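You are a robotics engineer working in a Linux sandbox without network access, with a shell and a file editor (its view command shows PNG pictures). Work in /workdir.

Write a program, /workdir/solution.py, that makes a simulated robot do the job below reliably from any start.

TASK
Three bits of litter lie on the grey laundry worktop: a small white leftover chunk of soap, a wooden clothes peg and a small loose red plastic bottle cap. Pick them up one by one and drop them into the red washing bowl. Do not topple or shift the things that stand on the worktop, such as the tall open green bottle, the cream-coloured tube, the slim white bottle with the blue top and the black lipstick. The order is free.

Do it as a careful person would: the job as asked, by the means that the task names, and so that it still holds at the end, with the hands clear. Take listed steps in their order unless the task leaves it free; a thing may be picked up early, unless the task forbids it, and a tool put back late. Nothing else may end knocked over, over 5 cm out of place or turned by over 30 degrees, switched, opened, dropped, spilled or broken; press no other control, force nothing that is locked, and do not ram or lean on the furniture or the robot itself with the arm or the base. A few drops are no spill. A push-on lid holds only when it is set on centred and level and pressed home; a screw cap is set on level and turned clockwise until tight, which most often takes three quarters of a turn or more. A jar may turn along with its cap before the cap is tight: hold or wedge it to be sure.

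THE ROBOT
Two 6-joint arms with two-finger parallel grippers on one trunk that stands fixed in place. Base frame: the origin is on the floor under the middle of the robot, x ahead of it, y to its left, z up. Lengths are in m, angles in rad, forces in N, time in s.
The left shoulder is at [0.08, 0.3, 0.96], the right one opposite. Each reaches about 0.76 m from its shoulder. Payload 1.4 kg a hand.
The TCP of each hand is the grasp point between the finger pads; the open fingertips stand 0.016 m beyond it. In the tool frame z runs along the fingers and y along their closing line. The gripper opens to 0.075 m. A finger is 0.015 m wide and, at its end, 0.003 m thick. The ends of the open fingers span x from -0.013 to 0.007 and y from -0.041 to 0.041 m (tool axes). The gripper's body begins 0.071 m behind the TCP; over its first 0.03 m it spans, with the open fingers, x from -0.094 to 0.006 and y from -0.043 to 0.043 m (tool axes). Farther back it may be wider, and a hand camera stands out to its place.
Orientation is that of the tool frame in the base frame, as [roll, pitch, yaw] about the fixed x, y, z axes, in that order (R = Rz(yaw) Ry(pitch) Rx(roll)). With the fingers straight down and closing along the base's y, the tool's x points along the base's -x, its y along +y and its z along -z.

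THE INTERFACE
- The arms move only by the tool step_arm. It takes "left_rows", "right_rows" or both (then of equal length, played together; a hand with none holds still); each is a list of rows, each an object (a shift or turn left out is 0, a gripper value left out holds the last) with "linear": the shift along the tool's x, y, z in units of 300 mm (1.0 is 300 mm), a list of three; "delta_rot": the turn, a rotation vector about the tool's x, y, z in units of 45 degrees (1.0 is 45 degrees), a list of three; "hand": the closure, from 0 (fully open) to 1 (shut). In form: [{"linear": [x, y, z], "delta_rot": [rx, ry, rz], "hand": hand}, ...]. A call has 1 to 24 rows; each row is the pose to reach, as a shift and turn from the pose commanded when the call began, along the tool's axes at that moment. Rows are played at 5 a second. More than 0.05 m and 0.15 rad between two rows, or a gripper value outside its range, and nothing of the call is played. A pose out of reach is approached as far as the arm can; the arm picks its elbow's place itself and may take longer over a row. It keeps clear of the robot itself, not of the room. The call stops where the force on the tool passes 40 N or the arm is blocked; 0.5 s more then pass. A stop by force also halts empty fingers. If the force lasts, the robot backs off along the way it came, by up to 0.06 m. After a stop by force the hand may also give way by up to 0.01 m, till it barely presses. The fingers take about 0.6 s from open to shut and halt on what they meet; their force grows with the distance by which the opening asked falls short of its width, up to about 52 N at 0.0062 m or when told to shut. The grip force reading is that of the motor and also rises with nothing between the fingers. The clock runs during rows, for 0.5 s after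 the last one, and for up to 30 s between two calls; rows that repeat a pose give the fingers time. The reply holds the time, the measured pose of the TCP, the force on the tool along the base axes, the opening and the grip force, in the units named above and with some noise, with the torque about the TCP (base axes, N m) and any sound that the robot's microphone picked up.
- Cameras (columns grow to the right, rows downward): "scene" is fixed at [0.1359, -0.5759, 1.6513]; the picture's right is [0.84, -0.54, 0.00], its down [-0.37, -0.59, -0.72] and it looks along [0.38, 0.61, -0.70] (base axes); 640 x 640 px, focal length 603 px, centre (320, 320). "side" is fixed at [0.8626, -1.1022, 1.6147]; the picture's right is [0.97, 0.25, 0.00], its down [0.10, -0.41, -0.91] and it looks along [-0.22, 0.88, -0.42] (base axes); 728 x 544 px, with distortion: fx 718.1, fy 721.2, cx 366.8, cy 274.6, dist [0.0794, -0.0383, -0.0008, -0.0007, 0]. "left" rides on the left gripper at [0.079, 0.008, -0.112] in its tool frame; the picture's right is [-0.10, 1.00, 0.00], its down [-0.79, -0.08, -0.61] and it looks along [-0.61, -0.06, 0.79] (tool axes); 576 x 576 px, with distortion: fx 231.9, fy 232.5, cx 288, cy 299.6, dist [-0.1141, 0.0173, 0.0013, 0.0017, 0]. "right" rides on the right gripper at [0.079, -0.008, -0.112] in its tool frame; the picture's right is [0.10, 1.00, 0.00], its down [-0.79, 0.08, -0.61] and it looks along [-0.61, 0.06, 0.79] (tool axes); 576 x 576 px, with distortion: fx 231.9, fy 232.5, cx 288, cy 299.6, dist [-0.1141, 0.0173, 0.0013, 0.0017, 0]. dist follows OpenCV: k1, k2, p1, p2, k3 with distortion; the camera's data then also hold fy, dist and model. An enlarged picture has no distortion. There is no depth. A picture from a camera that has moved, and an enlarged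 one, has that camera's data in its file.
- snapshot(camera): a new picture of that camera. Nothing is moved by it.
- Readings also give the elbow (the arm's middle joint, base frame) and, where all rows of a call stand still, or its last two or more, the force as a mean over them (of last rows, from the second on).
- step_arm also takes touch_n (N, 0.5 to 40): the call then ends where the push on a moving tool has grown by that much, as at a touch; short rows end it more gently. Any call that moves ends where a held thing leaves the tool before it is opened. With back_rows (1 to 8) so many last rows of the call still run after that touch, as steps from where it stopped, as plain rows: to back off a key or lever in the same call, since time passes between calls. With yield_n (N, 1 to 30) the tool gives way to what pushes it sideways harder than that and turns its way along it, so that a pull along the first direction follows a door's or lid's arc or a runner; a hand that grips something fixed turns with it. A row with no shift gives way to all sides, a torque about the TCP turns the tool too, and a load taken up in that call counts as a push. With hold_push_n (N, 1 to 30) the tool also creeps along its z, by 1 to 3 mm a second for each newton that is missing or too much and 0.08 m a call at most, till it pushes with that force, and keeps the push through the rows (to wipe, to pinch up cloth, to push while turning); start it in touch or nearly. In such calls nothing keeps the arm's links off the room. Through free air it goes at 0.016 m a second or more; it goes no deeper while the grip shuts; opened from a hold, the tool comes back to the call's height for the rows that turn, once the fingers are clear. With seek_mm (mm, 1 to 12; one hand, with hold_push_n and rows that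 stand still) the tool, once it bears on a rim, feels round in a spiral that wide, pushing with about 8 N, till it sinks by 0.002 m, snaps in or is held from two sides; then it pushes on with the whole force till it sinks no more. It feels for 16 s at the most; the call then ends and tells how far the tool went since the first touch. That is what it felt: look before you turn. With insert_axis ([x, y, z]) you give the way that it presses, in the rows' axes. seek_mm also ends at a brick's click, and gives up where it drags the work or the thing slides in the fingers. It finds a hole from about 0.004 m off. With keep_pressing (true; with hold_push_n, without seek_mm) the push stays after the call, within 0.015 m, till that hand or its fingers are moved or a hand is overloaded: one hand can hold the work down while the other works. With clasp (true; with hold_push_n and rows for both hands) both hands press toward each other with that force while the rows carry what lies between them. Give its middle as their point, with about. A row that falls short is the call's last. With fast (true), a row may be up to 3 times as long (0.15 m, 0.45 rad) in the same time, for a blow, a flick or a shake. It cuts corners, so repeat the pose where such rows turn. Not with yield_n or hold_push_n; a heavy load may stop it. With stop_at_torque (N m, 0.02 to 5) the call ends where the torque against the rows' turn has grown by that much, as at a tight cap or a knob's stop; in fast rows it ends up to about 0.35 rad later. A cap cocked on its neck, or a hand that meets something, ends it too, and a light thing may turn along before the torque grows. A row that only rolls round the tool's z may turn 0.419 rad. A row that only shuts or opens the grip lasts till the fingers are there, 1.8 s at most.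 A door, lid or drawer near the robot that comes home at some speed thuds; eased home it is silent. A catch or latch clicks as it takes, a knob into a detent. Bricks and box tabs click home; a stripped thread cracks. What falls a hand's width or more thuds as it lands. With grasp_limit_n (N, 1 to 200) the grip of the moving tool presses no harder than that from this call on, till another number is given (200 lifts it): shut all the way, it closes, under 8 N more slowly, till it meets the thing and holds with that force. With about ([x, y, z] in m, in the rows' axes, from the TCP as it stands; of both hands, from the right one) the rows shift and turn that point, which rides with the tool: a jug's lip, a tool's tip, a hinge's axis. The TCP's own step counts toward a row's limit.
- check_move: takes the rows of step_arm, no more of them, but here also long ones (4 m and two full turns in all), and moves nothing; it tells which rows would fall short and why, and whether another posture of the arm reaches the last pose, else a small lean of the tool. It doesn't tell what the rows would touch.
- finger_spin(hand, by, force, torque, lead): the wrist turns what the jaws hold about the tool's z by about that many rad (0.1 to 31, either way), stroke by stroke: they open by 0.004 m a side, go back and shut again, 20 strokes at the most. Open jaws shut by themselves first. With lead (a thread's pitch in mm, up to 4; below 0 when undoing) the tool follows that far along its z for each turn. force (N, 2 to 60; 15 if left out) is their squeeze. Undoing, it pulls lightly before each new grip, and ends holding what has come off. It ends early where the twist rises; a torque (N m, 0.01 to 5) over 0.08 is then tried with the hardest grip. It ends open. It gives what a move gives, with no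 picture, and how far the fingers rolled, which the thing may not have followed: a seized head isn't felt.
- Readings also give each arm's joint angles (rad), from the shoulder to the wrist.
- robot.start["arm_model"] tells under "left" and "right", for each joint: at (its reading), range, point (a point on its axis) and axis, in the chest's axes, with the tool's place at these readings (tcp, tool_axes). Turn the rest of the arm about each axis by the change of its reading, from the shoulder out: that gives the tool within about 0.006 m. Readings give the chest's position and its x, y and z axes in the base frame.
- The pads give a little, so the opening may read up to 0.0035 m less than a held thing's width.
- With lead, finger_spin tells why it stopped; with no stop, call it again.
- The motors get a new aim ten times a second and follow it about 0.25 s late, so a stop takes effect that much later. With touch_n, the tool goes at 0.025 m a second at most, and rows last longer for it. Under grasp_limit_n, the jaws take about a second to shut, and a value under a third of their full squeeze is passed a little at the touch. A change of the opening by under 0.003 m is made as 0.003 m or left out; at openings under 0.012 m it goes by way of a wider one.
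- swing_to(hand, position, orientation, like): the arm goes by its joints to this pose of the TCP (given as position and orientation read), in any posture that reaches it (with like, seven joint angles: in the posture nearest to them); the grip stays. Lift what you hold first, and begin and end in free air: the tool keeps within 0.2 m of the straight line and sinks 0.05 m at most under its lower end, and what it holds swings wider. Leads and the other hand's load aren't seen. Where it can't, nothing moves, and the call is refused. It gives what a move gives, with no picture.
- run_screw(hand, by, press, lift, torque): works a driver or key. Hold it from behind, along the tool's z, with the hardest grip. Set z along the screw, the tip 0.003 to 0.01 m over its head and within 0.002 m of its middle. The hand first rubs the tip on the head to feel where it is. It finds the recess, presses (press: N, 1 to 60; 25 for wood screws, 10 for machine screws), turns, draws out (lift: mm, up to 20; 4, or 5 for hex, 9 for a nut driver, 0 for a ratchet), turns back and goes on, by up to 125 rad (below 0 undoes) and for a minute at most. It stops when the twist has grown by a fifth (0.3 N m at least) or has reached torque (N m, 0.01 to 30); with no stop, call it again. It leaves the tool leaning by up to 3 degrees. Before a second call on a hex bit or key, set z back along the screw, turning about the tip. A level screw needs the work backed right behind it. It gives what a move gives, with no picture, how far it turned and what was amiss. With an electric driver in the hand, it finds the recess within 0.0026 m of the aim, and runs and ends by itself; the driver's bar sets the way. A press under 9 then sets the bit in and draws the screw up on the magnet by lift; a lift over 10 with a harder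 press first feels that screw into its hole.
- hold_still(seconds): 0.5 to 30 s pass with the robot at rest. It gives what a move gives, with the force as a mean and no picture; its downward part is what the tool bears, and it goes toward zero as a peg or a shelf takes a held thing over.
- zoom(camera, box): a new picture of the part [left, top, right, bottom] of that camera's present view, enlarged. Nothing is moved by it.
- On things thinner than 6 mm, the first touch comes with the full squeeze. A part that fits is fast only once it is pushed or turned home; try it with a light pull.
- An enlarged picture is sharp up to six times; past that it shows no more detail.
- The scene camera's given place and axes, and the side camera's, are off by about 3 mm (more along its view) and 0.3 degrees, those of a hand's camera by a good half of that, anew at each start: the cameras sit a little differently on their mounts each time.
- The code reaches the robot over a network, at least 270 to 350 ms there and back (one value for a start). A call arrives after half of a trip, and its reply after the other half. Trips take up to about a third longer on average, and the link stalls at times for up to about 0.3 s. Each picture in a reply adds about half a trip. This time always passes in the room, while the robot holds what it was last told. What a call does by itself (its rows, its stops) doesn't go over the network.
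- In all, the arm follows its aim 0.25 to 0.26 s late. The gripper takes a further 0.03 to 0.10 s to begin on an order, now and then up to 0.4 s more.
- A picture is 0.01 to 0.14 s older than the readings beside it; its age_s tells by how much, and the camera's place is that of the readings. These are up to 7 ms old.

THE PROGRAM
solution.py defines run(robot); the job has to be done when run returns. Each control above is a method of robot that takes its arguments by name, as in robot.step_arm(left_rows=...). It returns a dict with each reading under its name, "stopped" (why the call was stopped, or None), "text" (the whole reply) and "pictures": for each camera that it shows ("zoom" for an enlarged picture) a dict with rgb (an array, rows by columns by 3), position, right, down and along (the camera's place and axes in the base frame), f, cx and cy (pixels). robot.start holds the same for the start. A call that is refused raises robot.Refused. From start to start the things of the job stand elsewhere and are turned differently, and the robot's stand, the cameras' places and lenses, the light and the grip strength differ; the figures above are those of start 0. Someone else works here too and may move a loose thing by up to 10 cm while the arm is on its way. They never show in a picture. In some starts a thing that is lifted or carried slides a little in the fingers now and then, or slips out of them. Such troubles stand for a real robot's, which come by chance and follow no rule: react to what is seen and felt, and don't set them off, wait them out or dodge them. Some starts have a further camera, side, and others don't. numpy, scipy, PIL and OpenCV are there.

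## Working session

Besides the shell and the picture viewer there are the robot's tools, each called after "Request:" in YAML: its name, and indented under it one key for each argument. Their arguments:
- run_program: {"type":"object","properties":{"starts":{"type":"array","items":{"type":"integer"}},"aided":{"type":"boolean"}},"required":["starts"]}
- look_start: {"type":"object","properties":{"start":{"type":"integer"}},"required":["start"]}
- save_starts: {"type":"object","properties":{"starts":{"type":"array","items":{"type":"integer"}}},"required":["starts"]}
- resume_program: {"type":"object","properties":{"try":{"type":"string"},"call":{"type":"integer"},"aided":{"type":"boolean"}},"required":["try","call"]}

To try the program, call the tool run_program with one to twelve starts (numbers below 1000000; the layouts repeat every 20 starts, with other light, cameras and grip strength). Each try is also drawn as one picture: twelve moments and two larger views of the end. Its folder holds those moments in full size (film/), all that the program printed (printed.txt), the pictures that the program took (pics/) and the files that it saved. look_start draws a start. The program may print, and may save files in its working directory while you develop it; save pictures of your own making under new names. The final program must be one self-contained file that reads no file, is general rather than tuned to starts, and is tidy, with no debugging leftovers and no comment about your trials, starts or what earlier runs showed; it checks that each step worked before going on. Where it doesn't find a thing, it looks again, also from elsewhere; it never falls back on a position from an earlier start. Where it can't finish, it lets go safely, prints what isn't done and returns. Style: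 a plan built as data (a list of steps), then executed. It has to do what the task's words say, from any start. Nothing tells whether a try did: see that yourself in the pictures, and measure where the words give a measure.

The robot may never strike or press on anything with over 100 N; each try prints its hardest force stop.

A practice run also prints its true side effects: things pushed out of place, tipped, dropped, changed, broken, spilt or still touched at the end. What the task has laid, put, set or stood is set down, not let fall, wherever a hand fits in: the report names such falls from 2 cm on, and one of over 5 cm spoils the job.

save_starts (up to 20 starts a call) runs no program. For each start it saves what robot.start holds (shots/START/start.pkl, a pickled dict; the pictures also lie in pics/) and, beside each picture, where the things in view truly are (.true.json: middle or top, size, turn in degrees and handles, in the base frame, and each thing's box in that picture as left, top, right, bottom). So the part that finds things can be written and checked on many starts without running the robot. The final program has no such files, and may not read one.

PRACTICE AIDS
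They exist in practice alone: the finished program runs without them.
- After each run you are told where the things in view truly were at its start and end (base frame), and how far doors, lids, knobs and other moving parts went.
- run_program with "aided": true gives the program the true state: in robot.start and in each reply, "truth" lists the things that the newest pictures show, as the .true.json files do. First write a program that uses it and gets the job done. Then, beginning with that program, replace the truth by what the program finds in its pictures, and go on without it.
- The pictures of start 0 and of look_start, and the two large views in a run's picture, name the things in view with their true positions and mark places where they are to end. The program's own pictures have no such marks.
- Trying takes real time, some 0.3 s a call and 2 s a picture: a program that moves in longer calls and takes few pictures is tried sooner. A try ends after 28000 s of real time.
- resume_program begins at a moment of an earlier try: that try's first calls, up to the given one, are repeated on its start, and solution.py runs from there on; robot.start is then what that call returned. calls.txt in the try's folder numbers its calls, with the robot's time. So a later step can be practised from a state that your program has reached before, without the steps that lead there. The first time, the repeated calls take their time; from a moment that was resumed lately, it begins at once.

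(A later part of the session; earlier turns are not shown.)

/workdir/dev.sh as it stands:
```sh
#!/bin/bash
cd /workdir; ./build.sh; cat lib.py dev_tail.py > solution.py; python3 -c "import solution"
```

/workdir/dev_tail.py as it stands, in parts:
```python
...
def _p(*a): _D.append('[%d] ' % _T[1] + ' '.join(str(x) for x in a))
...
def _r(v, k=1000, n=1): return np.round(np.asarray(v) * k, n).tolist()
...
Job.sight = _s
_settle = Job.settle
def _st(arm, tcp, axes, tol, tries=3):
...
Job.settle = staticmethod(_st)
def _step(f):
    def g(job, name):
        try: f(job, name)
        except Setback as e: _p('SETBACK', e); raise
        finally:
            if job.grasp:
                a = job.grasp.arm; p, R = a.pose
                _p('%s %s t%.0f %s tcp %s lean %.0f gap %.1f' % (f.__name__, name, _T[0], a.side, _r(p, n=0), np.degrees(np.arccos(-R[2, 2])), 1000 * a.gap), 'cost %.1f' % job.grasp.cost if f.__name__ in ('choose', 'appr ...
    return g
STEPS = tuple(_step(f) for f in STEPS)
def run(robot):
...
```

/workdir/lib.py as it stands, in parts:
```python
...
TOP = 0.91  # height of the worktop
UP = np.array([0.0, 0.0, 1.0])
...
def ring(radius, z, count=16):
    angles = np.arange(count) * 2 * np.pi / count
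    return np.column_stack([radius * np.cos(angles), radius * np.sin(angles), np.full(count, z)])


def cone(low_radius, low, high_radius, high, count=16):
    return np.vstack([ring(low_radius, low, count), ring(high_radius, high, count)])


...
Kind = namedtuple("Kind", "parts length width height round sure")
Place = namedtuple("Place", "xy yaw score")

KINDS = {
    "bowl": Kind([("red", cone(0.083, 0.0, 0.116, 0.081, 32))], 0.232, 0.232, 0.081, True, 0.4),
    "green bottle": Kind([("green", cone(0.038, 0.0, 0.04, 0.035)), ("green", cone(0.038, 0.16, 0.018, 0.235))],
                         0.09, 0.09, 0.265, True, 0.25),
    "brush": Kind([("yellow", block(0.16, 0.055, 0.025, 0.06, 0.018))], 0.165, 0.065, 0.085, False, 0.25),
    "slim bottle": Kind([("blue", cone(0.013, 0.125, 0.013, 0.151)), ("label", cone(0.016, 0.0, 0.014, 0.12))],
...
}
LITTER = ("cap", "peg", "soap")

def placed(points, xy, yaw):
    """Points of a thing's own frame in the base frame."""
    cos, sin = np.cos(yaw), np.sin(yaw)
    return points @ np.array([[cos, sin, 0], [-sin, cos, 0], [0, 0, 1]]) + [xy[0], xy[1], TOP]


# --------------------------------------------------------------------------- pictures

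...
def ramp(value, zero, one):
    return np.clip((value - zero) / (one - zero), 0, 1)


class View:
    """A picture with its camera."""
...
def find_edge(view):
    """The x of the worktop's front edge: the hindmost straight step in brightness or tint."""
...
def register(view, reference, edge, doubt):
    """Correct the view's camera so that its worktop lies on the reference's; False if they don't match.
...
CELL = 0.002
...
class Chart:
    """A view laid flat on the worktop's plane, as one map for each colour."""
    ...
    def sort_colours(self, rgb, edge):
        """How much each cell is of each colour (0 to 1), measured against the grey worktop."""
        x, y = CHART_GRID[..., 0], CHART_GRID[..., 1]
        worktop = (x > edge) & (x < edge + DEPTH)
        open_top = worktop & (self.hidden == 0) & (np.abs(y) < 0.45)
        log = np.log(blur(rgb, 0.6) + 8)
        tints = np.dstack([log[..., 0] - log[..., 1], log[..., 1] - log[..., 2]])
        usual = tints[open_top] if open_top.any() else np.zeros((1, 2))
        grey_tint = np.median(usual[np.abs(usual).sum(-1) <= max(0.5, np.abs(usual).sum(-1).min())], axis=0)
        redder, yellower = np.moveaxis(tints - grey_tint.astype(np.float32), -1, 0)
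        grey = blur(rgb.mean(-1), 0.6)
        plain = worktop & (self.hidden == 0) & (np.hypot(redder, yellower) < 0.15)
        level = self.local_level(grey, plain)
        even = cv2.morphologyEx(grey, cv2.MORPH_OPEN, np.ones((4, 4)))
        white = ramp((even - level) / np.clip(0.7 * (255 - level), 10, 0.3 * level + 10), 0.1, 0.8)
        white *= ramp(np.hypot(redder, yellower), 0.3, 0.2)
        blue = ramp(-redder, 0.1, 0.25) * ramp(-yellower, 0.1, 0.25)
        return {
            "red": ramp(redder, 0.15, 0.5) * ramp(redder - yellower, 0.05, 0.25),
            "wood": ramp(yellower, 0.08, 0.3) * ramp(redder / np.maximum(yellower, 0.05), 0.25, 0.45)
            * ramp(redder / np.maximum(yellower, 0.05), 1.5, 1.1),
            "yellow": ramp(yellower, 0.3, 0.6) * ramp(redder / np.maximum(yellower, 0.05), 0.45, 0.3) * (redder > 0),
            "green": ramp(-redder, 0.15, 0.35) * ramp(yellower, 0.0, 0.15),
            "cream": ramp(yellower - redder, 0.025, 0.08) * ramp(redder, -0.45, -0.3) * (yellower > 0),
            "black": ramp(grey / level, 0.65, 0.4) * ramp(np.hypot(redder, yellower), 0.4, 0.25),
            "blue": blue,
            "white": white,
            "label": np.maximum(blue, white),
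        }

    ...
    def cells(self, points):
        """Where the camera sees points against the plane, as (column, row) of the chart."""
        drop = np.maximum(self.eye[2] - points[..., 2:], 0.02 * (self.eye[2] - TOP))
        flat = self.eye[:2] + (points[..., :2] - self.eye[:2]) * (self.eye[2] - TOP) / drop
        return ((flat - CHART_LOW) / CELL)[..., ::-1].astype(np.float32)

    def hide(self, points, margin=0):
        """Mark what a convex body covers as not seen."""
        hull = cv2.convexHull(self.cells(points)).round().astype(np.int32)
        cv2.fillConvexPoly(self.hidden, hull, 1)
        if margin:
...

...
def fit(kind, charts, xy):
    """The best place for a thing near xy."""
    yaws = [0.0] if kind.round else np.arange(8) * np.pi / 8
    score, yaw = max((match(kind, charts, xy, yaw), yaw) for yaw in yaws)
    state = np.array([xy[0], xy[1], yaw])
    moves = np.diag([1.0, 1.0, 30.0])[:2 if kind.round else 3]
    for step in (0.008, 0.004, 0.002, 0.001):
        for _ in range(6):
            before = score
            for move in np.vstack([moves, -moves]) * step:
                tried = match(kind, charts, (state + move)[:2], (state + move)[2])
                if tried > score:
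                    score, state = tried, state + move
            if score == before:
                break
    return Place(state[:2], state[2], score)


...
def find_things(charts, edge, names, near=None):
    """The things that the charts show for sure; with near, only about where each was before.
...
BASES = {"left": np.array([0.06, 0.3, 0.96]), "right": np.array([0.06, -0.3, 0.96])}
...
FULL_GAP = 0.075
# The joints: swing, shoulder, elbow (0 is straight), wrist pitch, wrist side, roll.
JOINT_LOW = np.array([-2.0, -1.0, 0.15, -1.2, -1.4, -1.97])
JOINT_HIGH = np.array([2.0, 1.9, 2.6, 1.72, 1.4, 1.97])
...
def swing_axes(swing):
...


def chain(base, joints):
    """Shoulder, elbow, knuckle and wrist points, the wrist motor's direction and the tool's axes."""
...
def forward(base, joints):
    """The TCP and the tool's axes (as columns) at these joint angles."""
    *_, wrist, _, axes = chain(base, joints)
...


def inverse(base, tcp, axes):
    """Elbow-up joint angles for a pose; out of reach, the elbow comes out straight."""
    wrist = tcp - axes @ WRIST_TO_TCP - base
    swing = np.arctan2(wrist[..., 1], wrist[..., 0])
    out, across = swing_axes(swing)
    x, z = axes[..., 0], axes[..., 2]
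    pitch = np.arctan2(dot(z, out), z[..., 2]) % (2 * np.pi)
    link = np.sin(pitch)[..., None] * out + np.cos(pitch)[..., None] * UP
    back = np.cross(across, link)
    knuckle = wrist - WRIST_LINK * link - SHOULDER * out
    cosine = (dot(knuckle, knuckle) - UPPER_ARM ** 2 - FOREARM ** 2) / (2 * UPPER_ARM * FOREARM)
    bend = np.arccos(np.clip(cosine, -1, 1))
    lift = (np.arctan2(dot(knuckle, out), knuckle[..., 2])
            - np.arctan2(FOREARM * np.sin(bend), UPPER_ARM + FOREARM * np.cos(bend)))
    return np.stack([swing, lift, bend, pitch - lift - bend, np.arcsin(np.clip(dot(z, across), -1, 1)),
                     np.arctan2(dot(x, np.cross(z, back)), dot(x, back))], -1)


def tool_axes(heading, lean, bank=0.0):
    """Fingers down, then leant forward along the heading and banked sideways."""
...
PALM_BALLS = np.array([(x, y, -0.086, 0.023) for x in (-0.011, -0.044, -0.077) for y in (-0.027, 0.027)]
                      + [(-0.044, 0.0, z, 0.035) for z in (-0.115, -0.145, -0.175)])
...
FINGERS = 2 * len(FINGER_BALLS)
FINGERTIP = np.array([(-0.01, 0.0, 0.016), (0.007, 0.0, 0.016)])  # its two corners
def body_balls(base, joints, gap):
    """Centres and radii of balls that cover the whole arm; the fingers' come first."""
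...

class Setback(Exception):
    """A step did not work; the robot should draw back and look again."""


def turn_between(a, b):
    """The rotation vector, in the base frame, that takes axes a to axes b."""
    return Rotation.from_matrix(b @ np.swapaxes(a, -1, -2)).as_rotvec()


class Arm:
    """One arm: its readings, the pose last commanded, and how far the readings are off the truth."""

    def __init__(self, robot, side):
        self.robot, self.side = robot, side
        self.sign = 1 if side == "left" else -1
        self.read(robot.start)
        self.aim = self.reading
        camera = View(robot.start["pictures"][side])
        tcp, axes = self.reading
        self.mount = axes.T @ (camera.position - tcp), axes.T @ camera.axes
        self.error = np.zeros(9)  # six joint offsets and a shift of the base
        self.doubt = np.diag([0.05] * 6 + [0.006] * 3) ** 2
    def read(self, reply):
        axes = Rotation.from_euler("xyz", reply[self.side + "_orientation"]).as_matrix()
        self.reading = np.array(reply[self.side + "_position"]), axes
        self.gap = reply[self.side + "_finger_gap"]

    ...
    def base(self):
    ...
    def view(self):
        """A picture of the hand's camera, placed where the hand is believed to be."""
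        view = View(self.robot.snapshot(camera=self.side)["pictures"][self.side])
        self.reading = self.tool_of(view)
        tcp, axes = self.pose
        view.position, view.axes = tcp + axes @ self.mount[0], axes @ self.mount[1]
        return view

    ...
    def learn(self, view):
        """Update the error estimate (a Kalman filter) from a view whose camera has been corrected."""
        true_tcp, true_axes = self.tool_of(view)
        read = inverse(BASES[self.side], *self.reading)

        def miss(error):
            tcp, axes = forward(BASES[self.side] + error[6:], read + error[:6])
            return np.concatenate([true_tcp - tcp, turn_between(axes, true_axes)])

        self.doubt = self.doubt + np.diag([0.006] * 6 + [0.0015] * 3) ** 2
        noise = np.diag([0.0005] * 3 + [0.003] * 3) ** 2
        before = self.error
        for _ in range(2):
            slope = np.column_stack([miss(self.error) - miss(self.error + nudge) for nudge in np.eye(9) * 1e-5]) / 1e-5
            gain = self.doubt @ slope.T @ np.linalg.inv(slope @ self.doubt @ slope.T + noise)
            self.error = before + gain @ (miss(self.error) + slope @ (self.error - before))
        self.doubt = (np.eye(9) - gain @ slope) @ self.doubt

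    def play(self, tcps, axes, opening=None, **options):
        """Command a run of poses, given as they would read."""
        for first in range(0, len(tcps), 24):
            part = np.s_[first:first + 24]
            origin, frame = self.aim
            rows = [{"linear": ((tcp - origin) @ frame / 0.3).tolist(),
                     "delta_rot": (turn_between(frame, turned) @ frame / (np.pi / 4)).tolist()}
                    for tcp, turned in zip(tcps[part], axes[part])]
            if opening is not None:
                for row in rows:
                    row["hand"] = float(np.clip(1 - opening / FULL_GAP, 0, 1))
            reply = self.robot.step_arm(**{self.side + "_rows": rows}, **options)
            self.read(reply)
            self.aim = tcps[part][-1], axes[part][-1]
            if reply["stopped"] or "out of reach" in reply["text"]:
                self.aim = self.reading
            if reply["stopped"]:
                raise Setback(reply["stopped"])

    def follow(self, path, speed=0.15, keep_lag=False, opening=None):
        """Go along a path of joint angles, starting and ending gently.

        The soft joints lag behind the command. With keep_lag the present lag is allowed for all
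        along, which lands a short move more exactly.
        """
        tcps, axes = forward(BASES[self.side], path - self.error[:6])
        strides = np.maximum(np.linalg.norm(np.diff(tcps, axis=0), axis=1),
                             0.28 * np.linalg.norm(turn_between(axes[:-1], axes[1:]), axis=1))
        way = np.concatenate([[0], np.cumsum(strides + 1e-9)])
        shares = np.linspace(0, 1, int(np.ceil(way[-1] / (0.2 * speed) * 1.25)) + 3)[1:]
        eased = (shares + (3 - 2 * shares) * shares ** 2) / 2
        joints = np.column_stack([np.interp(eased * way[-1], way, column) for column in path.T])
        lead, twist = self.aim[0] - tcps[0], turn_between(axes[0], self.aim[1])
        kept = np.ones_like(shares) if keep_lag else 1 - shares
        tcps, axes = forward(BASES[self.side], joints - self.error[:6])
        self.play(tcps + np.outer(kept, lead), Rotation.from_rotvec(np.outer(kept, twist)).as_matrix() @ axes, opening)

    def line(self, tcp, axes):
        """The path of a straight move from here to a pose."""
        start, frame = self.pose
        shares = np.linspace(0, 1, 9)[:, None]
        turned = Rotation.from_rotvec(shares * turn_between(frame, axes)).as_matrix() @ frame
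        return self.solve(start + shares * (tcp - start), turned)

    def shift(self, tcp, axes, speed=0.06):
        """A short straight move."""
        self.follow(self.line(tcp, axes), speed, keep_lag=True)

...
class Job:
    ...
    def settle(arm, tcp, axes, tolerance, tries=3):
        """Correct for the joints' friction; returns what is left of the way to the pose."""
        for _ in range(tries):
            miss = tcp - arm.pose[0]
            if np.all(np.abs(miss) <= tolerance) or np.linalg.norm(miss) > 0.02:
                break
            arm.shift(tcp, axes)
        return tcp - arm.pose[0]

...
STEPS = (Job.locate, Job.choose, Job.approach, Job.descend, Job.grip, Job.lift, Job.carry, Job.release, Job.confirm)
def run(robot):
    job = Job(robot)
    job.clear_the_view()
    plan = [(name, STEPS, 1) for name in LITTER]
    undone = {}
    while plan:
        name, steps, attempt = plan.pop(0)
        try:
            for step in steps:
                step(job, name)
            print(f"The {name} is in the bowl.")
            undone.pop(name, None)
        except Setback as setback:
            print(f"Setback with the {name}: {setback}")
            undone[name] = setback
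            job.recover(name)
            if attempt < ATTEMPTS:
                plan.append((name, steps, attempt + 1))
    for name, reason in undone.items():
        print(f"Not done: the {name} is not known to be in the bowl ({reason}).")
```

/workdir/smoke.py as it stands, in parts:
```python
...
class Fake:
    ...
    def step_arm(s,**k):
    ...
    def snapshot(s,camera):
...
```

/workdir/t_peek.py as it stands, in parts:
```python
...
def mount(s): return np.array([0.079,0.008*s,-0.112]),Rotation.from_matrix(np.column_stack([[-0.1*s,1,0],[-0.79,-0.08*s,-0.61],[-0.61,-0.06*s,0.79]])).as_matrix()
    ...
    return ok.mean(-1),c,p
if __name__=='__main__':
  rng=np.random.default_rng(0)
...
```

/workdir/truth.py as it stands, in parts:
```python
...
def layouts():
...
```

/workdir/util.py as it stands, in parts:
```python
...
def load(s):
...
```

View /tmp/m.png

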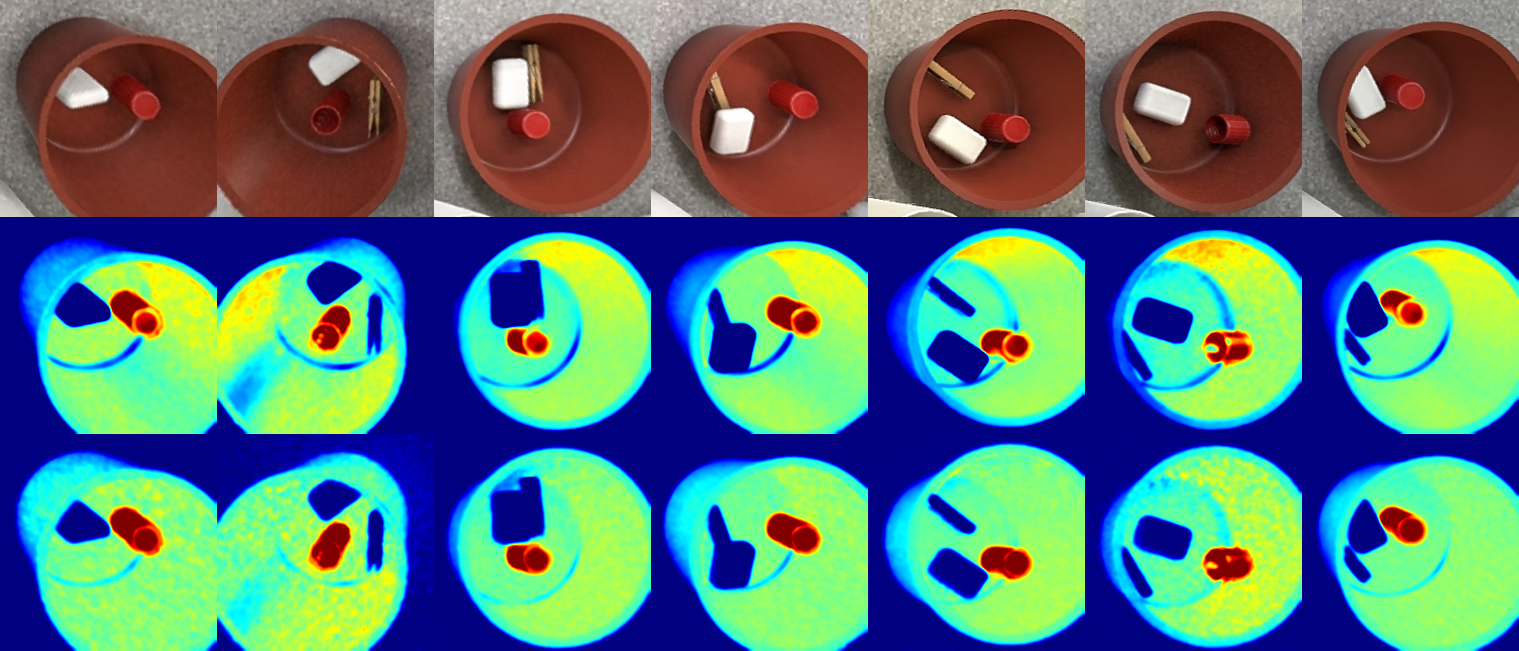

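```bash
cd /workdir; cp -r src src_v1; python3 - <<'P'
import re
def sub(f,a,b,n=1):
    s=open(f).read(); assert s.count(a)>=1,(f,a); open(f,'w').write(s.replace(a,b) if n==0 else s.replace(a,b,n))
sub('src/50_kin.py','JOINT_LOW = np.array([-2.0, -1.0, 0.15,','JOINT_LOW = np.array([-2.0, -1.0, 0.28,')
# things: the tall green bottle is sought first, since it may hide part of the bowl
s=open('src/20_things.py').read()
b=re.search(r'    "bowl": Kind.*\n',s).group(0); s=s.replace(b,''); s=s.replace('    "brush": Kind',b+'    "brush": Kind'); open('src/20_things.py','w').write(s)
sub('src/40_chart.py','''    for step in (0.008, 0.004, 0.002, 0.001):
''','''    for step in (0.032, 0.016, 0.008, 0.004, 0.002, 0.001)[0 if kind.width > 0.1 else 2:]:
''')
sub('src/40_chart.py','''        return {
            "red": ramp(redder, 0.15, 0.5) * ramp(redder - yellower, 0.05, 0.25),
''','''        red = ramp(redder, 0.15, 0.5) * ramp(redder - yellower, 0.05, 0.25)
        bowl_red = (redder - yellower)[worktop & (self.hidden == 0) & (red > 0.9)]
        return {
            "red": red,
            "scarlet": ramp(redder - yellower - (np.median(bowl_red) if bowl_red.size else 1.0), 0.2, 0.4),
''')
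open('src/40_chart.py','a').write('''

def area_in_bowl(chart, bowl, colour):
    """How much of the bowl's mouth shows this colour, in square metres."""
    mouth = np.zeros_like(chart.unseen)
    cv2.fillConvexPoly(mouth, chart.cells(placed(ring(0.1, KINDS["bowl"].height, 32), bowl.xy, 0)).astype(np.int32), 1)
    patches = cv2.morphologyEx(chart.colours[colour].astype(np.float32), cv2.MORPH_OPEN, np.ones((2, 2)))
    return np.sum(patches * (mouth > chart.unseen)) * CELL ** 2
''')
P
cat > src/60_arm.py <<'P'
# --------------------------------------------------------------------------- moving an arm

class Setback(Exception):
    """A step did not work; the robot should draw back and look again."""


def turn_between(a, b):
    """The rotation vector, in the base frame, that takes axes a to axes b."""
    return Rotation.from_matrix(b @ np.swapaxes(a, -1, -2)).as_rotvec()


def turned(axes, turn):
    return Rotation.from_rotvec(turn).as_matrix() @ axes


class Arm:
    """One arm: its readings, the pose last commanded, and how far the readings are off the truth.

    Poses and joint angles are the true ones unless they are called readings.
    """

    def __init__(self, robot, side):
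        self.robot, self.side, self.base = robot, side, BASES[side]
        self.read(robot.start)
        self.aim = self.reading
        camera = View(robot.start["pictures"][side])
        tcp, axes = self.reading
        self.mount = axes.T @ (camera.position - tcp), axes.T @ camera.axes
        self.error = np.zeros(7)  # a shift of the TCP, then offsets of the swing and the three wrist joints
        self.doubt = np.diag([0.008] * 3 + [0.02, 0.06, 0.04, 0.04]) ** 2

    def read(self, reply):
        axes = Rotation.from_euler("xyz", reply[self.side + "_orientation"]).as_matrix()
        self.reading = np.array(reply[self.side + "_position"]), axes
        self.gap = reply[self.side + "_finger_gap"]

    def solve(self, tcp, axes):
        return inverse(self.base, tcp, axes)

    def reading_at(self, joints, error):
        """The pose that the arm reads at these joint angles, given its error."""
        offsets = np.concatenate([error[3:4], [0, 0], error[4:]])
        return forward(self.base, joints)[0] - error[:3], chain(self.base, joints - offsets)[-1]

    def pose_with(self, error):
        """The pose that gives the present reading, given the error."""
        tcp, axes = self.reading[0] + error[:3], self.reading[1]
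        for _ in range(3):
            axes = self.reading[1] @ self.reading_at(self.solve(tcp, axes), error)[1].T @ axes
        return tcp, axes

    @property
    def pose(self):
        return self.pose_with(self.error)

    @property
    def joints(self):
        return self.solve(*self.pose)

    def slack(self, joints):
        """How far each joint is from its ends, both as it stands and as it reads."""
        both = np.stack([joints, self.solve(*self.reading_at(joints, self.error))])
        return np.minimum(both - JOINT_LOW, JOINT_HIGH - both).min(0)

    def view(self):
        """A picture of the hand's camera, placed where the hand is believed to be."""
        view = View(self.robot.snapshot(camera=self.side)["pictures"][self.side])
        self.reading = self.tool_of(view)
        tcp, axes = self.pose
        view.position, view.axes = tcp + axes @ self.mount[0], axes @ self.mount[1]
        return view

    def tool_of(self, view):
        axes = view.axes @ self.mount[1].T
        return view.position - axes @ self.mount[0], axes

    def learn(self, view):
        """Update the error estimate (a Kalman filter) from a view whose camera has been corrected."""
        seen_tcp, seen_axes = self.tool_of(view)

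        def miss(error):
            tcp, axes = self.pose_with(error)
            return np.concatenate([seen_tcp - tcp, turn_between(axes, seen_axes)])

        self.doubt = self.doubt + np.diag([0.0025] * 3 + [0.006] * 4) ** 2
        noise = np.diag([0.0005] * 3 + [0.003] * 3) ** 2
        before = self.error
        for _ in range(2):
            slope = np.column_stack([miss(self.error) - miss(self.error + nudge) for nudge in np.eye(7) * 1e-5]) / 1e-5
            gain = self.doubt @ slope.T @ np.linalg.inv(slope @ self.doubt @ slope.T + noise)
            self.error = before + gain @ (miss(self.error) + slope @ (self.error - before))
        self.doubt = (np.eye(7) - gain @ slope) @ self.doubt

    def play(self, tcps, axes, opening=None, **options):
        """Command a run of poses, given as they would read."""
        for first in range(0, len(tcps), 24):
            part = np.s_[first:first + 24]
            origin, frame = self.aim
            rows = [{"linear": ((tcp - origin) @ frame / 0.3).tolist(),
                     "delta_rot": (turn_between(frame, goal) @ frame / (np.pi / 4)).tolist()}
                    for tcp, goal in zip(tcps[part], axes[part])]
            if opening is not None:
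                for row in rows:
                    row["hand"] = float(np.clip(1 - opening / FULL_GAP, 0, 1))
            try:
                reply = self.robot.step_arm(**{self.side + "_rows": rows}, **options)
            except self.robot.Refused as refusal:
                raise Setback(f"a move was refused: {refusal}")
            self.read(reply)
            self.aim = tcps[part][-1], axes[part][-1]
            if reply["stopped"] or "out of reach" in reply["text"]:
                self.aim = self.reading
            if reply["stopped"]:
                raise Setback(reply["stopped"])

    def follow(self, path, speed=0.15, keep_lag=False, opening=None):
        """Go along a path of joint angles, starting and ending gently.

        A nearly straight arm sways away from its readings unless it is moved slowly. The soft
        joints also lag behind the command: with keep_lag the present lag is allowed for all along,
        which lands a short move more exactly.
        """
        tcps, axes = self.reading_at(path, self.error)
        read = self.solve(tcps, axes)
        change, elbow = np.abs(np.diff(read, axis=0)), np.maximum(np.minimum(read[:-1, 2], read[1:, 2]), 0.25)
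        seconds = np.max([np.linalg.norm(np.diff(tcps, axis=0), axis=1) / speed,
                          np.linalg.norm(turn_between(axes[:-1], axes[1:]), axis=1) / (3.5 * speed),
                          2.5 * (change[:, 2] / elbow + 0.7 * change[:, 3] + 0.4 * change[:, 4]) / elbow], axis=0)
        times = np.concatenate([[0], np.cumsum(seconds + 1e-9)])
        shares = np.linspace(0, 1, int(np.ceil(1.25 * ROW_RATE * times[-1])) + 3)[1:]
        eased = (shares + (3 - 2 * shares) * shares ** 2) / 2
        joints = np.column_stack([np.interp(eased * times[-1], times, column) for column in path.T])
        lead, twist = self.aim[0] - tcps[0], turn_between(axes[0], self.aim[1])
        kept = np.ones_like(shares) if keep_lag else 1 - shares
        tcps, axes = self.reading_at(joints, self.error)
        self.play(tcps + np.outer(kept, lead), turned(axes, np.outer(kept, twist)), opening)

    def line(self, tcp, axes):
        """The path of a straight move from here to a pose."""
        start, frame = self.pose
        shares = np.linspace(0, 1, 9)[:, None]
        return self.solve(start + shares * (tcp - start), turned(frame, shares * turn_between(frame, axes)))

    def shift(self, tcp, axes, speed=0.06, opening=None):
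        """A short straight move."""
        self.follow(self.line(tcp, axes), speed, keep_lag=True, opening=opening)

    def settle(self, tcp, axes, tolerance, tries=3):
        """Correct for the joints' friction; returns what is left of the way to the pose."""
        for _ in range(tries):
            miss = tcp - self.pose[0]
            if np.all(np.abs(miss) <= tolerance) or np.linalg.norm(miss) > 0.02:
                break
            self.shift(tcp, axes)
        return tcp - self.pose[0]

    def set_fingers(self, opening, **options):
        self.play([self.aim[0]] * 2, [self.aim[1]] * 2, opening, **options)
P
python3 - <<'P'
def sub(f,a,b):
    s=open(f).read(); assert s.count(a)==1,(f,a); open(f,'w').write(s.replace(a,b))
sub('/workdir/src/60_arm.py','class Setback','ROW_RATE = 5  # rows a second\n\n\nclass Setback')
P
cat > src/70_plan.py <<'P'
# --------------------------------------------------------------------------- choosing poses and paths

Grasp = namedtuple("Grasp", "cost arm tcp axes opening")
HOVER = 0.085  # how far back along the fingers an approach begins
LIFT = 0.045


def box_distance(a, b):
    """The signed distance from a corner's inside, given the distances from its two faces."""
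    return np.hypot(np.maximum(a, 0), np.maximum(b, 0)) + np.minimum(np.maximum(a, b), 0)


def distances(name, place, points):
    """How far points are from a thing. The bowl counts as solid, so nothing can hook into it."""
    kind = KINDS[name]
    dx, dy, z = points[..., 0] - place.xy[0], points[..., 1] - place.xy[1], points[..., 2] - TOP
    if name == "bowl":
        beside = 0.93 * (np.hypot(dx, dy) - np.interp(z, [0, kind.height], [BOWL_FOOT, kind.width / 2]))
    elif kind.length == kind.width:
        beside = np.hypot(dx, dy) - kind.width / 2
    else:
        along = np.abs(dx * np.cos(place.yaw) + dy * np.sin(place.yaw)) - kind.length / 2
        across = np.abs(dy * np.cos(place.yaw) - dx * np.sin(place.yaw)) - kind.width / 2
        beside = box_distance(along, across)
    return box_distance(beside, z - kind.height)


class Room:
    """What is known of the worktop, for telling how much room an arm has."""

    def __init__(self, edge, things, without=None):
        self.edge = edge
        self.things = {name: place for name, place in things.items() if name != without}

    def spare(self, centres, radii, on_worktop=False):
        """The least room that a set of balls has beyond the safety margins; below 0 is too near."""
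        over = box_distance(self.edge - 0.015 - centres[..., 0], centres[..., 2] - TOP) - radii
        spare = 2 * (over[..., FINGERS:].min(-1) - 0.004) if on_worktop else over.min(-1) - 0.004
        for name, place in self.things.items():
            margin = 0.002 if name in LITTER else 0.006 if name == "bowl" else 0.01
            spare = np.minimum(spare, (distances(name, place, centres) - radii).min(-1) - margin)
        return spare

    def around(self, arm, joints, gap, load=None, on_worktop=False):
        """The spare room of an arm at these joint angles; load holds the balls of what it carries."""
        spare = self.spare(*body_balls(arm.base, joints, gap), on_worktop)
        if load is not None:
            spare = np.minimum(spare, self.spare(carried(load, *forward(arm.base, joints)), load[:, 3]))
        return spare


def load_balls(name, place, tcp, axes):
    """Balls that cover a thing held from this pose, in the tool frame; the first is at its middle."""
    kind = KINDS[name]
    radius = 0.6 * kind.height + 0.002
    x, y = max(kind.length / 2 - 0.8 * radius, 0), max(kind.width / 2 - 0.8 * radius, 0)
    points = np.array([(i * x, j * y, kind.height / 2) for i in (0, -1, 1) for j in (0, -1, 1)])
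    return np.column_stack([(placed(points, place.xy, place.yaw) - tcp) @ axes, np.full(len(points), radius)])


def carried(load, tcp, axes):
    """Where a load's balls are with the hand at this pose."""
    return tcp[..., None, :] + load[:, :3] @ np.swapaxes(axes, -1, -2)


def crowding(spare):
    """The cost of having little room."""
    return 6 * np.exp(-np.clip(spare, -0.03, 1) / 0.008)


def straining(arm, joints, beyond=np.inf):
    """The cost of a stretched arm and of joints near their ends; past an end, beyond is added."""
    slack = arm.slack(joints)
    cost = np.exp(-np.maximum(slack, 0) / 0.08).sum(-1) + (np.maximum(0.5 - slack[..., 2], 0) / 0.3) ** 2
    return np.where(slack.min(-1) < 0, cost + beyond, cost)


def combinations(*ranges):
    return [values.ravel() for values in np.meshgrid(*ranges)]


def grasp_pose(name, place, heading, lean, bank, slide, opening):
    """The pose with the fingertips just over the worktop and the thing between the pads."""
    kind = KINDS[name]
    axes = tool_axes(heading, lean, bank)
    sink = np.max(-axes[..., 2, :] @ FINGERTIP.T, axis=-1) + np.abs(axes[..., 2, 1]) * (opening / 2 + 0.002)
    height = sink + 0.1 * (kind.height - 0.01)
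    contact = axes[..., 2] * ((0.55 * kind.height - height) / axes[..., 2, 2])[..., None]
    tcp = -contact - slide[..., None] * swing_axes(heading)[0] + [*place.xy, 0]
    tcp[..., 2] = TOP + height
    return tcp, axes


def find_grasp(arm, room, name, place, like=None):
    """The arm's best way to take a thing, or None; with like, one turned about as these axes are."""
    kind = KINDS[name]
    quarters = np.arange(0, 4, 1 / 9) if kind.round else np.arange(0, 4, 1 if kind.length < 0.065 else 2)
    skews = [0] if kind.round else np.arange(-30, 31, 5) if kind.width < 0.02 else np.arange(-15, 16, 5)
    quarter, skew, lean, bank, slide = combinations(
        quarters, np.radians(skews), np.radians(np.arange(-16, 57, 4)), np.radians(np.arange(-15, 16, 3)),
        [0] if kind.round else [0, 0.006, 0.012, 0.018])
    endwise = (quarter % 2 == 1) & (not kind.round)
    width, depth = np.where(endwise, kind.length, kind.width), np.where(endwise, kind.width, kind.length)
    span = width / np.cos(skew) + 0.025 * np.abs(np.tan(skew))
    opening = np.minimum(span + 0.026, FULL_GAP)
    tcp, axes = grasp_pose(name, place, place.yaw + quarter * np.pi / 2 + skew, lean, bank, slide, opening)
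    cost = ((skew / 0.17) ** 2 + (bank / 0.09) ** 2 + ((lean - 0.35) / 0.45) ** 2 + 1.5 * endwise
            + (slide / depth / 0.2) ** 2 + 1.5 * straining(arm, arm.solve(tcp, axes))
            + 0.7 * straining(arm, arm.solve(tcp - HOVER * axes[..., 2], axes)))
    if like is not None:
        cost += np.minimum((3 - np.sum(axes * like, axis=(1, 2))) / 0.2 ** 2, 3)
    usable = np.flatnonzero(np.isfinite(cost) & (opening - span > 0.009) & (slide < 0.31 * depth))
    usable = usable[np.argsort(cost[usable])]
    usable = np.concatenate([usable[:600], usable[600::1 + len(usable) // 2500]])
    spare = np.full(len(cost), -1.0)
    for gap in np.unique(opening[usable]):
        part = usable[opening[usable] == gap]
        spare[part] = np.min([room.around(arm, arm.solve(tcp[part] - back * HOVER * axes[part, :, 2], axes[part]), gap,
                                          on_worktop=True) + 0.005 * back for back in (0, 0.3, 0.65, 1)], axis=0)
    cost = np.where(spare > 0, cost + crowding(spare), np.inf)
    best = cost.argmin()
    return Grasp(cost[best], arm, tcp[best], axes[best], opening[best]) if np.isfinite(cost[best]) else None


def find_lift(arm, room):
    """The path up from the worktop: as straight up as the arm's reach and the things around allow."""
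    tcp, axes = arm.pose
    across = swing_axes(arm.joints[0])[1]
    options = []
    for back, lean in zip(*combinations([0, 0.3, 0.6, 1], [0, 0.06, 0.12, 0.18])):
        way = LIFT * ((1 - back) * UP + back * axes[:, 2] / axes[2, 2])
        path = arm.line(tcp + way, turned(axes, -lean * across))
        overhang = ramp(tcp[0] + way[0] - room.edge, 0.05, 0.0)
        cost = crowding(room.around(arm, path[2:], arm.gap, on_worktop=True).min()) + straining(arm, path[-1], 10)
        options.append((cost + (0.3 + 3 * overhang) * back + (lean / 0.2) ** 2, path))
    return min(options, key=lambda option: option[0])[1]


def find_drop(arm, room, load, opening):
    """The cost and the joint angles of the best pose for letting a load fall into the bowl, or None."""
    bowl = room.things["bowl"].xy
    bearing = np.arctan2(*(bowl - arm.base[:2])[::-1])
    short, aside, height, lean, turn = combinations(
        [0.0, 0.015, 0.03, 0.04, 0.05, 0.06, 0.07], [-0.025, 0, 0.025], np.arange(0.1, 0.17, 0.005),
        np.radians(np.arange(32, 97, 4)), [-0.3, 0, 0.3])
    out, across = swing_axes(bearing)
    axes = tool_axes(bearing + turn, lean)
    tcp = [*bowl, TOP] - np.outer(short, out) + np.outer(aside, across) + np.outer(height, UP) - axes @ load[0, :3]
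    joints = arm.solve(tcp, axes)
    spread = np.linalg.norm(carried(load, tcp, axes)[..., :2] - bowl, axis=-1).max(-1)
    cost = ((np.hypot(short, aside) / 0.04) ** 2 + ((height - 0.08) / 0.05) ** 2 + (turn / 0.4) ** 2
            + (lean / 1.5) ** 2 + straining(arm, joints))
    usable = np.flatnonzero(np.isfinite(cost) & (np.hypot(short, aside) <= 0.0701) & (spread < 0.102))
    spare = room.around(arm, joints[usable], opening, load)
    cost = np.where(spare > 0, cost[usable] + crowding(spare), np.inf)
    return (cost.min(), joints[usable[cost.argmin()]]) if np.isfinite(cost).any() else None


def find_pick(arm, room, name, place):
    """The cost of taking a thing and dropping it with this arm, and the grasp; None if it can't be taken."""
    grasp = find_grasp(arm, room, name, place)
    if grasp is None:
        return None
    drop = find_drop(arm, room, load_balls(name, place, grasp.tcp, grasp.axes), grasp.opening)
    return grasp.cost + (0.7 * drop[0] if drop else OUT_OF_REACH), grasp


def find_spot(grasp, taker, room, name, place):
    """The pose for setting a thing down where the other arm can take it on to the bowl, or None."""
    arm = grasp.arm
    x, y, turn = combinations(room.edge + np.array([0.035, 0.05, 0.07, 0.09]), np.arange(-0.1, 0.101, 0.025),
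                              np.radians(np.arange(-60, 61, 10)))
    spots = np.column_stack([x, y, np.full_like(x, TOP)])
    turns = Rotation.from_rotvec(np.outer(turn, UP))
    tcp, axes = spots + turns.apply(grasp.tcp - [*place.xy, TOP]), turns.as_matrix() @ grasp.axes
    joints = arm.solve(tcp, axes)
    spare = np.min([distances(*thing, spots) - KINDS[name].length for thing in room.things.items()]
                   + [room.around(arm, joints, grasp.opening, on_worktop=True)], axis=0)
    cost = np.where(spare > 0, straining(arm, joints) + crowding(spare), np.inf)
    cost += 40 * np.linalg.norm(spots - taker.base, axis=-1) + 2 * ramp(x - room.edge, 0.06, 0.03)
    best = np.argsort(cost)[:min(np.isfinite(cost).sum(), 16)]
    picks = [find_pick(taker, room, name, Place(spots[i, :2], place.yaw + turn[i], 1.0)) for i in best]
    options = [(cost[i] + pick[0], i) for i, pick in zip(best, picks) if pick and pick[0] < OUT_OF_REACH]
    return (tcp[min(options)[1]], axes[min(options)[1]]) if options else None


def find_route(arm, room, goal, gap, load=None):
    """A smooth path of joint angles to the goal and whether it has room to spare.

    Bends are tried at random and the best are kept and varied. A load is kept over the worktop.
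    """
    start = arm.joints
    shares = np.linspace(0, 1, 31)
    straight = start + np.outer(shares, goal - start)
    waves = np.sin(np.pi * np.outer(shares, [1, 2, 3]))
    ends = room.around(arm, straight[[0, -1]], gap, load) - 0.002
    least = np.minimum(np.minimum(ends[0] + 0.1 * shares, ends[1] + 0.1 * shares[::-1]), 0)
    front = min(room.edge + 0.06, *forward(arm.base, straight[[0, -1]])[0][:, 0])

    def judge(bends):
        paths = np.clip(straight + waves @ bends, np.minimum(JOINT_LOW, start), np.maximum(JOINT_HIGH, start))
        spare = room.around(arm, paths, gap, load)
        tcps, _ = forward(arm.base, paths)
        cost = (np.linalg.norm(np.diff(paths, axis=1), axis=-1).sum(-1)
                + 4 * np.linalg.norm(np.diff(tcps, axis=1), axis=-1).sum(-1)
                + (crowding(spare - 0.012) + 0.5 * straining(arm, paths, 10)).mean(-1)
                + 20 * np.maximum(least - spare, 0).max(-1) + 30 * np.maximum(0.86 - tcps[..., 2], 0).max(-1))
        if load is not None:
            cost += 60 * np.maximum(front - tcps[..., 0], 0).max(-1)
        clear = np.all(spare >= least, axis=-1)
        return paths, cost + 5 * ~clear, clear

    rng = np.random.default_rng(0)
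    best, scatter = np.zeros((1, 3, 6)), np.ones((3, 6)) * [[0.25], [0.12], [0.06]]
    for _ in range(9):
        bends = np.concatenate([best, best.mean(0)[None], best.mean(0) + scatter * rng.normal(size=(90, 3, 6))])
        paths, cost, clear = judge(bends)
        order = np.argsort(cost)
        best = bends[order[:10]]
        scatter = 0.5 * scatter + 0.4 * best.std(0)
    return paths[order[0]], clear[order[0]]
P
python3 - <<'P'
def sub(f,a,b):
    s=open(f).read(); assert s.count(a)==1,(f,a); open(f,'w').write(s.replace(a,b))
sub('/workdir/src/70_plan.py','LIFT = 0.045\n','LIFT = 0.045\nOUT_OF_REACH = 100  # the cost of a pick by an arm that does not reach the bowl\n')
sub('/workdir/src/20_things.py','KINDS = {','BOWL_FOOT = 0.083  # its radius\nKINDS = {')
sub('/workdir/src/20_things.py','cone(0.083, 0.0','cone(BOWL_FOOT, 0.0')
sub('/workdir/src/20_things.py','LITTER = ("cap", "peg", "soap")','LITTER = {"cap": "scarlet", "peg": "wood", "soap": "white"}  # with the colour that shows each in the bowl')
P
cat > src/80_job.py <<'P'
# --------------------------------------------------------------------------- the job

GRIP_FORCE = 20.0
EMPTY_GAP = 0.004
ATTEMPTS = 6
# Joint angles of the left arm; the right arm's are their mirror images.
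PARKED = (1.0, 0.04, 1.68, 1.42, 0.0, 0.0)
LOOKOUTS = ((-0.27, 0.2, 0.85, 1.4, 0.07, -0.1), (-0.35, 0.3, 0.9, 0.8, 0.0, 1.8), (0.1, 0.2, 0.85, 1.4, -0.1, 0.1))
PEEK = (-0.1, 0.54, 0.72, 0.7, 0.0, 1.8)  # into the bowl; the swing counts from its bearing


def posture(arm, joints):
    return np.multiply(joints, 1 if arm.side == "left" else [-1, 1, 1, 1, -1, -1])


class Job:
    """What the robot knows, and the actions of the plan. An action raises Setback if it did not work."""

    def __init__(self, robot):
        self.robot = robot
        self.arms = [Arm(robot, side) for side in BASES]
        self.fixed_cameras = [name for name in ("scene", "side") if name in robot.start["pictures"]]
        self.edge = find_edge(View(robot.start["pictures"]["scene"]))
        self.side_pose = None  # the side camera's, once matched to the scene camera
        self.references = []  # the fixed cameras' views of the worktop, to match the hands' pictures to
        self.things = {}  # their places
        self.binned = set()  # the litter that has been seen in the bowl
        self.sought = set()  # the standing things that have been looked for from every lookout
        self.parked = set()
        self.calibrated = set()
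        self.grasp = self.load = None

    # ---- looking

    def chart(self, view, carrier=None):
        """The view as a chart, less what the arms hide."""
        centres, radii = [], []
        for arm in self.arms:
            balls, sizes = body_balls(arm.base, arm.joints, arm.gap)
            count = FINGERS + len(PALM_BALLS) if arm is carrier else len(sizes)
            centres.extend(balls[:count])
            radii.extend(sizes[:count] + (0.001 if arm is carrier else 0.018))
        return Chart(view, self.edge, (centres, radii))

    def fixed_views(self):
        views = [View(self.robot.snapshot(camera=name)["pictures"][name]) for name in self.fixed_cameras]
        for view in views[1:]:
            if self.side_pose:
                view.position, view.axes = self.side_pose
            elif register(view, views[0], self.edge, (0.008, 0.006)):
                self.side_pose = view.position, view.axes
        return views

    def hand_chart(self, arm):
        """What the hand's camera sees. The arm learns from it where it is, and looks again if surprised."""
        for _ in range(3):
            view, believed = arm.view(), arm.pose[0]
            known = arm in self.calibrated
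            doubt = (0.03, 0.007) if known else (0.06, 0.012)
            if any(register(view, reference, self.edge, doubt) for reference in self.references):
                arm.learn(view)
                self.calibrated.add(arm)
            if not known or np.linalg.norm(arm.pose[0] - believed) < 0.008:
                break
        return self.chart(view, arm)

    def take_stock(self, charts):
        """Find the things anew. What stands about and isn't seen just now is still steered clear of."""
        standing = {name: place for name, place in self.things.items() if name not in (*LITTER, "bowl")}
        self.things = {**standing, **find_things(charts, self.edge, set(KINDS) - self.binned)}

    def glance(self, arm, held=None):
        """See whether anything has been moved; returns the hand's chart."""
        charts = [self.hand_chart(arm)] + [self.chart(view) for view in self.fixed_views()]
        self.things.update(find_things(charts, self.edge, set(self.things) - {held}, near=self.things))
        return charts[0]

    def sight(self, name, chart):
        """Measure a bit of litter in a chart of the hand that is about to take it."""
        chart.hidden = chart.unseen.copy()
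        place = fit(KINDS[name], [chart], self.things[name].xy)
        if place.score < 0.8 * KINDS[name].sure:
            raise Setback(f"the {name} is not where it was")
        self.things[name] = place

    def peek(self, arm, name):
        """Look down into the bowl; True if this bit of litter lies in it."""
        bowl = self.things["bowl"]
        goal = posture(arm, PEEK)
        goal[0] += np.arctan2(*(bowl.xy - arm.base[:2])[::-1])
        self.travel(arm, goal, FULL_GAP)
        chart = self.hand_chart(arm)
        bowl = fit(KINDS["bowl"], [chart], bowl.xy)
        if bowl.score > KINDS["bowl"].sure and area_in_bowl(chart, bowl, LITTER[name]) > 1.5e-4:
            self.binned.add(name)
            print(f"The {name} is in the bowl.")
        return name in self.binned

    # ---- moving

    def room(self, without=None):
        return Room(self.edge, self.things, without)

    def travel(self, arm, goal, opening):
        path, clear = find_route(arm, self.room(), goal, max(opening, arm.gap))
        if not clear:
            raise Setback("there is no free way for the arm")
        self.parked.discard(arm)
        arm.follow(path, opening=opening)

    def park(self, arm):
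        """Take the arm out of the way: first back from the worktop's front, if it hangs below that."""
        if arm not in self.parked:
            tcp, axes = arm.pose
            if tcp[2] < TOP and 0.27 < tcp[0] < self.edge:
                arm.shift(np.array([0.27, tcp[1], tcp[2] + 0.01]), axes, speed=0.12)
            arm.follow(find_route(arm, self.room(), posture(arm, PARKED), arm.gap)[0], speed=0.17)
            self.parked.add(arm)

    def haul(self, name, goal):
        """Carry the held thing until the arm has these joint angles."""
        arm = self.grasp.arm
        path, clear = find_route(arm, self.room(name), goal, arm.gap, self.load)
        if not clear:
            raise Setback(f"there is no free way for the {name}")
        arm.follow(path, speed=0.1)
        self.check_hold(name)

    def check_hold(self, name):
        if self.grasp.arm.gap < EMPTY_GAP:
            raise Setback(f"the {name} has slipped out of the fingers")

    def set_down(self, name, tcp, axes):
        """Lower the held thing onto the worktop, with the hand at this pose."""
        arm = self.grasp.arm
        self.haul(name, arm.solve(tcp - 0.6 * HOVER * axes[:, 2], axes))
        self.hand_chart(arm)
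        arm.shift(tcp, axes, speed=0.04)
        arm.settle(tcp, axes, [0.006, 0.006, 0.002])
        self.load = None

    def let_go(self, name):
        """Set down what is still held, open the fingers and draw them back along themselves."""
        arm = self.grasp.arm
        if self.load is not None and arm.gap >= EMPTY_GAP:
            self.set_down(name, self.grasp.tcp, self.grasp.axes)
        if arm not in self.parked:
            arm.set_fingers(max(self.grasp.opening, arm.gap))
            tcp, axes = arm.pose
            missing = HOVER - (tcp[2] - TOP - 0.016) / max(-axes[2, 2], 0.3)
            if missing > 0.01 and tcp[0] > self.edge - 0.04:
                arm.follow(arm.line(tcp - missing * axes[:, 2], axes), speed=0.06)
        self.grasp = self.load = None
        self.things.pop(name, None)

    def withdraw(self, name):
        """Let go and park both arms. If a move is stopped, it is planned anew from there."""
        for _ in range(3):
            try:
                if self.grasp:
                    self.let_go(name)
                for arm in self.arms:
                    self.park(arm)
                return True
            except Setback as setback:
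                print(f"Setback while drawing back: {setback}")
        return False

    # ---- the plan's actions

    def locate(self, name):
        """Find this bit of litter, the bowl and what stands about, if need be from several places."""
        for arm in self.arms:
            self.park(arm)
        self.references = self.fixed_views()
        self.edge = find_edge(self.references[0])
        charts = [self.chart(view) for view in self.references]
        self.take_stock(charts)
        for lookout in LOOKOUTS:
            wanted = {name, "bowl"} | (STANDING - self.sought)
            if wanted <= set(self.things) and self.calibrated == set(self.arms):
                return
            for arm in self.arms:
                self.travel(arm, posture(arm, lookout), FULL_GAP)
                chart = self.hand_chart(arm)
                charts += [chart] * (arm in self.calibrated)
                self.park(arm)
            self.take_stock(charts)
        self.sought = STANDING
        if "bowl" not in self.things:
            raise Setback("the bowl is not to be seen")
        if name not in self.things:
            for arm in self.arms:
                if self.peek(arm, name):
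                    return
                self.park(arm)
            raise Setback(f"the {name} is not to be seen")

    def choose(self, name):
        """Choose the arm and its grasp; an arm that also reaches the bowl goes first."""
        picks = [find_pick(arm, self.room(name), name, self.things[name]) for arm in self.arms
                 if arm in self.calibrated]
        if not any(picks):
            raise Setback(f"neither hand has room to take the {name}")
        self.grasp = min(filter(None, picks), key=lambda pick: pick[0])[1]

    def approach(self, name):
        """Bring the fingers over the thing, following it if it has been moved."""
        for _ in range(4):
            _, arm, tcp, axes, opening = self.grasp
            self.travel(arm, arm.solve(tcp - HOVER * axes[:, 2], axes), opening)
            self.sight(name, self.glance(arm))
            grasp = find_grasp(arm, self.room(name), name, self.things[name], like=axes)
            if grasp is None:
                raise Setback(f"the {arm.side} hand has no room to take the {name}")
            self.grasp = grasp
            if np.linalg.norm(grasp.tcp - tcp) < 0.02 and np.linalg.norm(turn_between(axes, grasp.axes)) < 0.2:
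                return
        raise Setback(f"the {name} does not lie still")

    def descend(self, name):
        """Lower the open fingers around the thing, with a last look halfway."""
        _, arm, tcp, axes, opening = self.grasp
        arm.shift(tcp - 0.55 * HOVER * axes[:, 2], axes, opening=opening)
        before = self.things[name]
        self.sight(name, self.hand_chart(arm))
        moved = self.things[name].xy - before.xy
        if np.linalg.norm(moved) > 0.012 or abs(np.sin(self.things[name].yaw - before.yaw)) > 0.25:
            raise Setback(f"the {name} has been moved")
        tcp = tcp + [*moved, 0]
        self.grasp = self.grasp._replace(tcp=tcp)
        arm.settle(tcp - 0.5 * HOVER * axes[:, 2], axes, [0.003, 0.003, 0.008], tries=2)
        arm.shift(tcp, axes, speed=0.04)
        if np.linalg.norm(arm.settle(tcp, axes, [0.003, 0.003, 0.0012])) > 0.008:
            raise Setback(f"the fingers did not get down around the {name}")

    def grip(self, name):
        arm = self.grasp.arm
        arm.set_fingers(0.0, grasp_limit_n=GRIP_FORCE)
        if not EMPTY_GAP < arm.gap < self.grasp.opening - 0.005:
            raise Setback(f"the fingers shut to {1000 * arm.gap:.0f} mm, so they have not got the {name}")
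        self.load = load_balls(name, self.things[name], *arm.pose)

    def lift(self, name):
        arm = self.grasp.arm
        arm.follow(find_lift(arm, self.room(name)), speed=0.06)
        self.check_hold(name)

    def carry(self, name):
        """Bring the thing over the bowl, and see that the bowl is still there."""
        arm = self.grasp.arm
        self.glance(arm, held=name)
        for _ in range(3):
            bowl = self.things["bowl"].xy
            drop = find_drop(arm, self.room(name), self.load, self.grasp.opening)
            if drop is None:
                self.hand_over(name)
                raise Setback(f"the {arm.side} hand does not reach the bowl")
            self.haul(name, drop[1])
            self.glance(arm, held=name)
            if np.linalg.norm(self.things["bowl"].xy - bowl) < 0.015:
                return
        raise Setback("the bowl does not stand still")

    def hand_over(self, name):
        """Set the held thing down within the other arm's reach, if there is such a spot."""
        taker = next(arm for arm in self.arms if arm is not self.grasp.arm)
        spot = find_spot(self.grasp, taker, self.room(name), name, self.things[name])
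        if spot:
            self.set_down(name, *spot)

    def release(self, name):
        arm = self.grasp.arm
        if np.linalg.norm(carried(self.load, *arm.pose)[0, :2] - self.things["bowl"].xy) > 0.085:
            raise Setback(f"the {name} is not over the bowl")
        self.load = None
        del self.things[name]
        arm.set_fingers(self.grasp.opening)
        if arm.gap < self.grasp.opening - 0.008:
            raise Setback("the fingers did not open")

    def confirm(self, name):
        arm, self.grasp = self.grasp.arm, None
        if not self.peek(arm, name):
            raise Setback(f"the {name} does not show in the bowl")


Step = namedtuple("Step", "action thing attempt")
ACTIONS = (Job.locate, Job.choose, Job.approach, Job.descend, Job.grip, Job.lift, Job.carry, Job.release, Job.confirm)


def steps_for(thing, attempt=1):
    return [Step(action, thing, attempt) for action in ACTIONS]


def run(robot):
    job = Job(robot)
    plan = [step for thing in LITTER for step in steps_for(thing)]
    while plan:
        action, thing, attempt = plan.pop(0)
        if thing in job.binned:
            continue
        try:
            action(job, thing)
        except Setback as setback:
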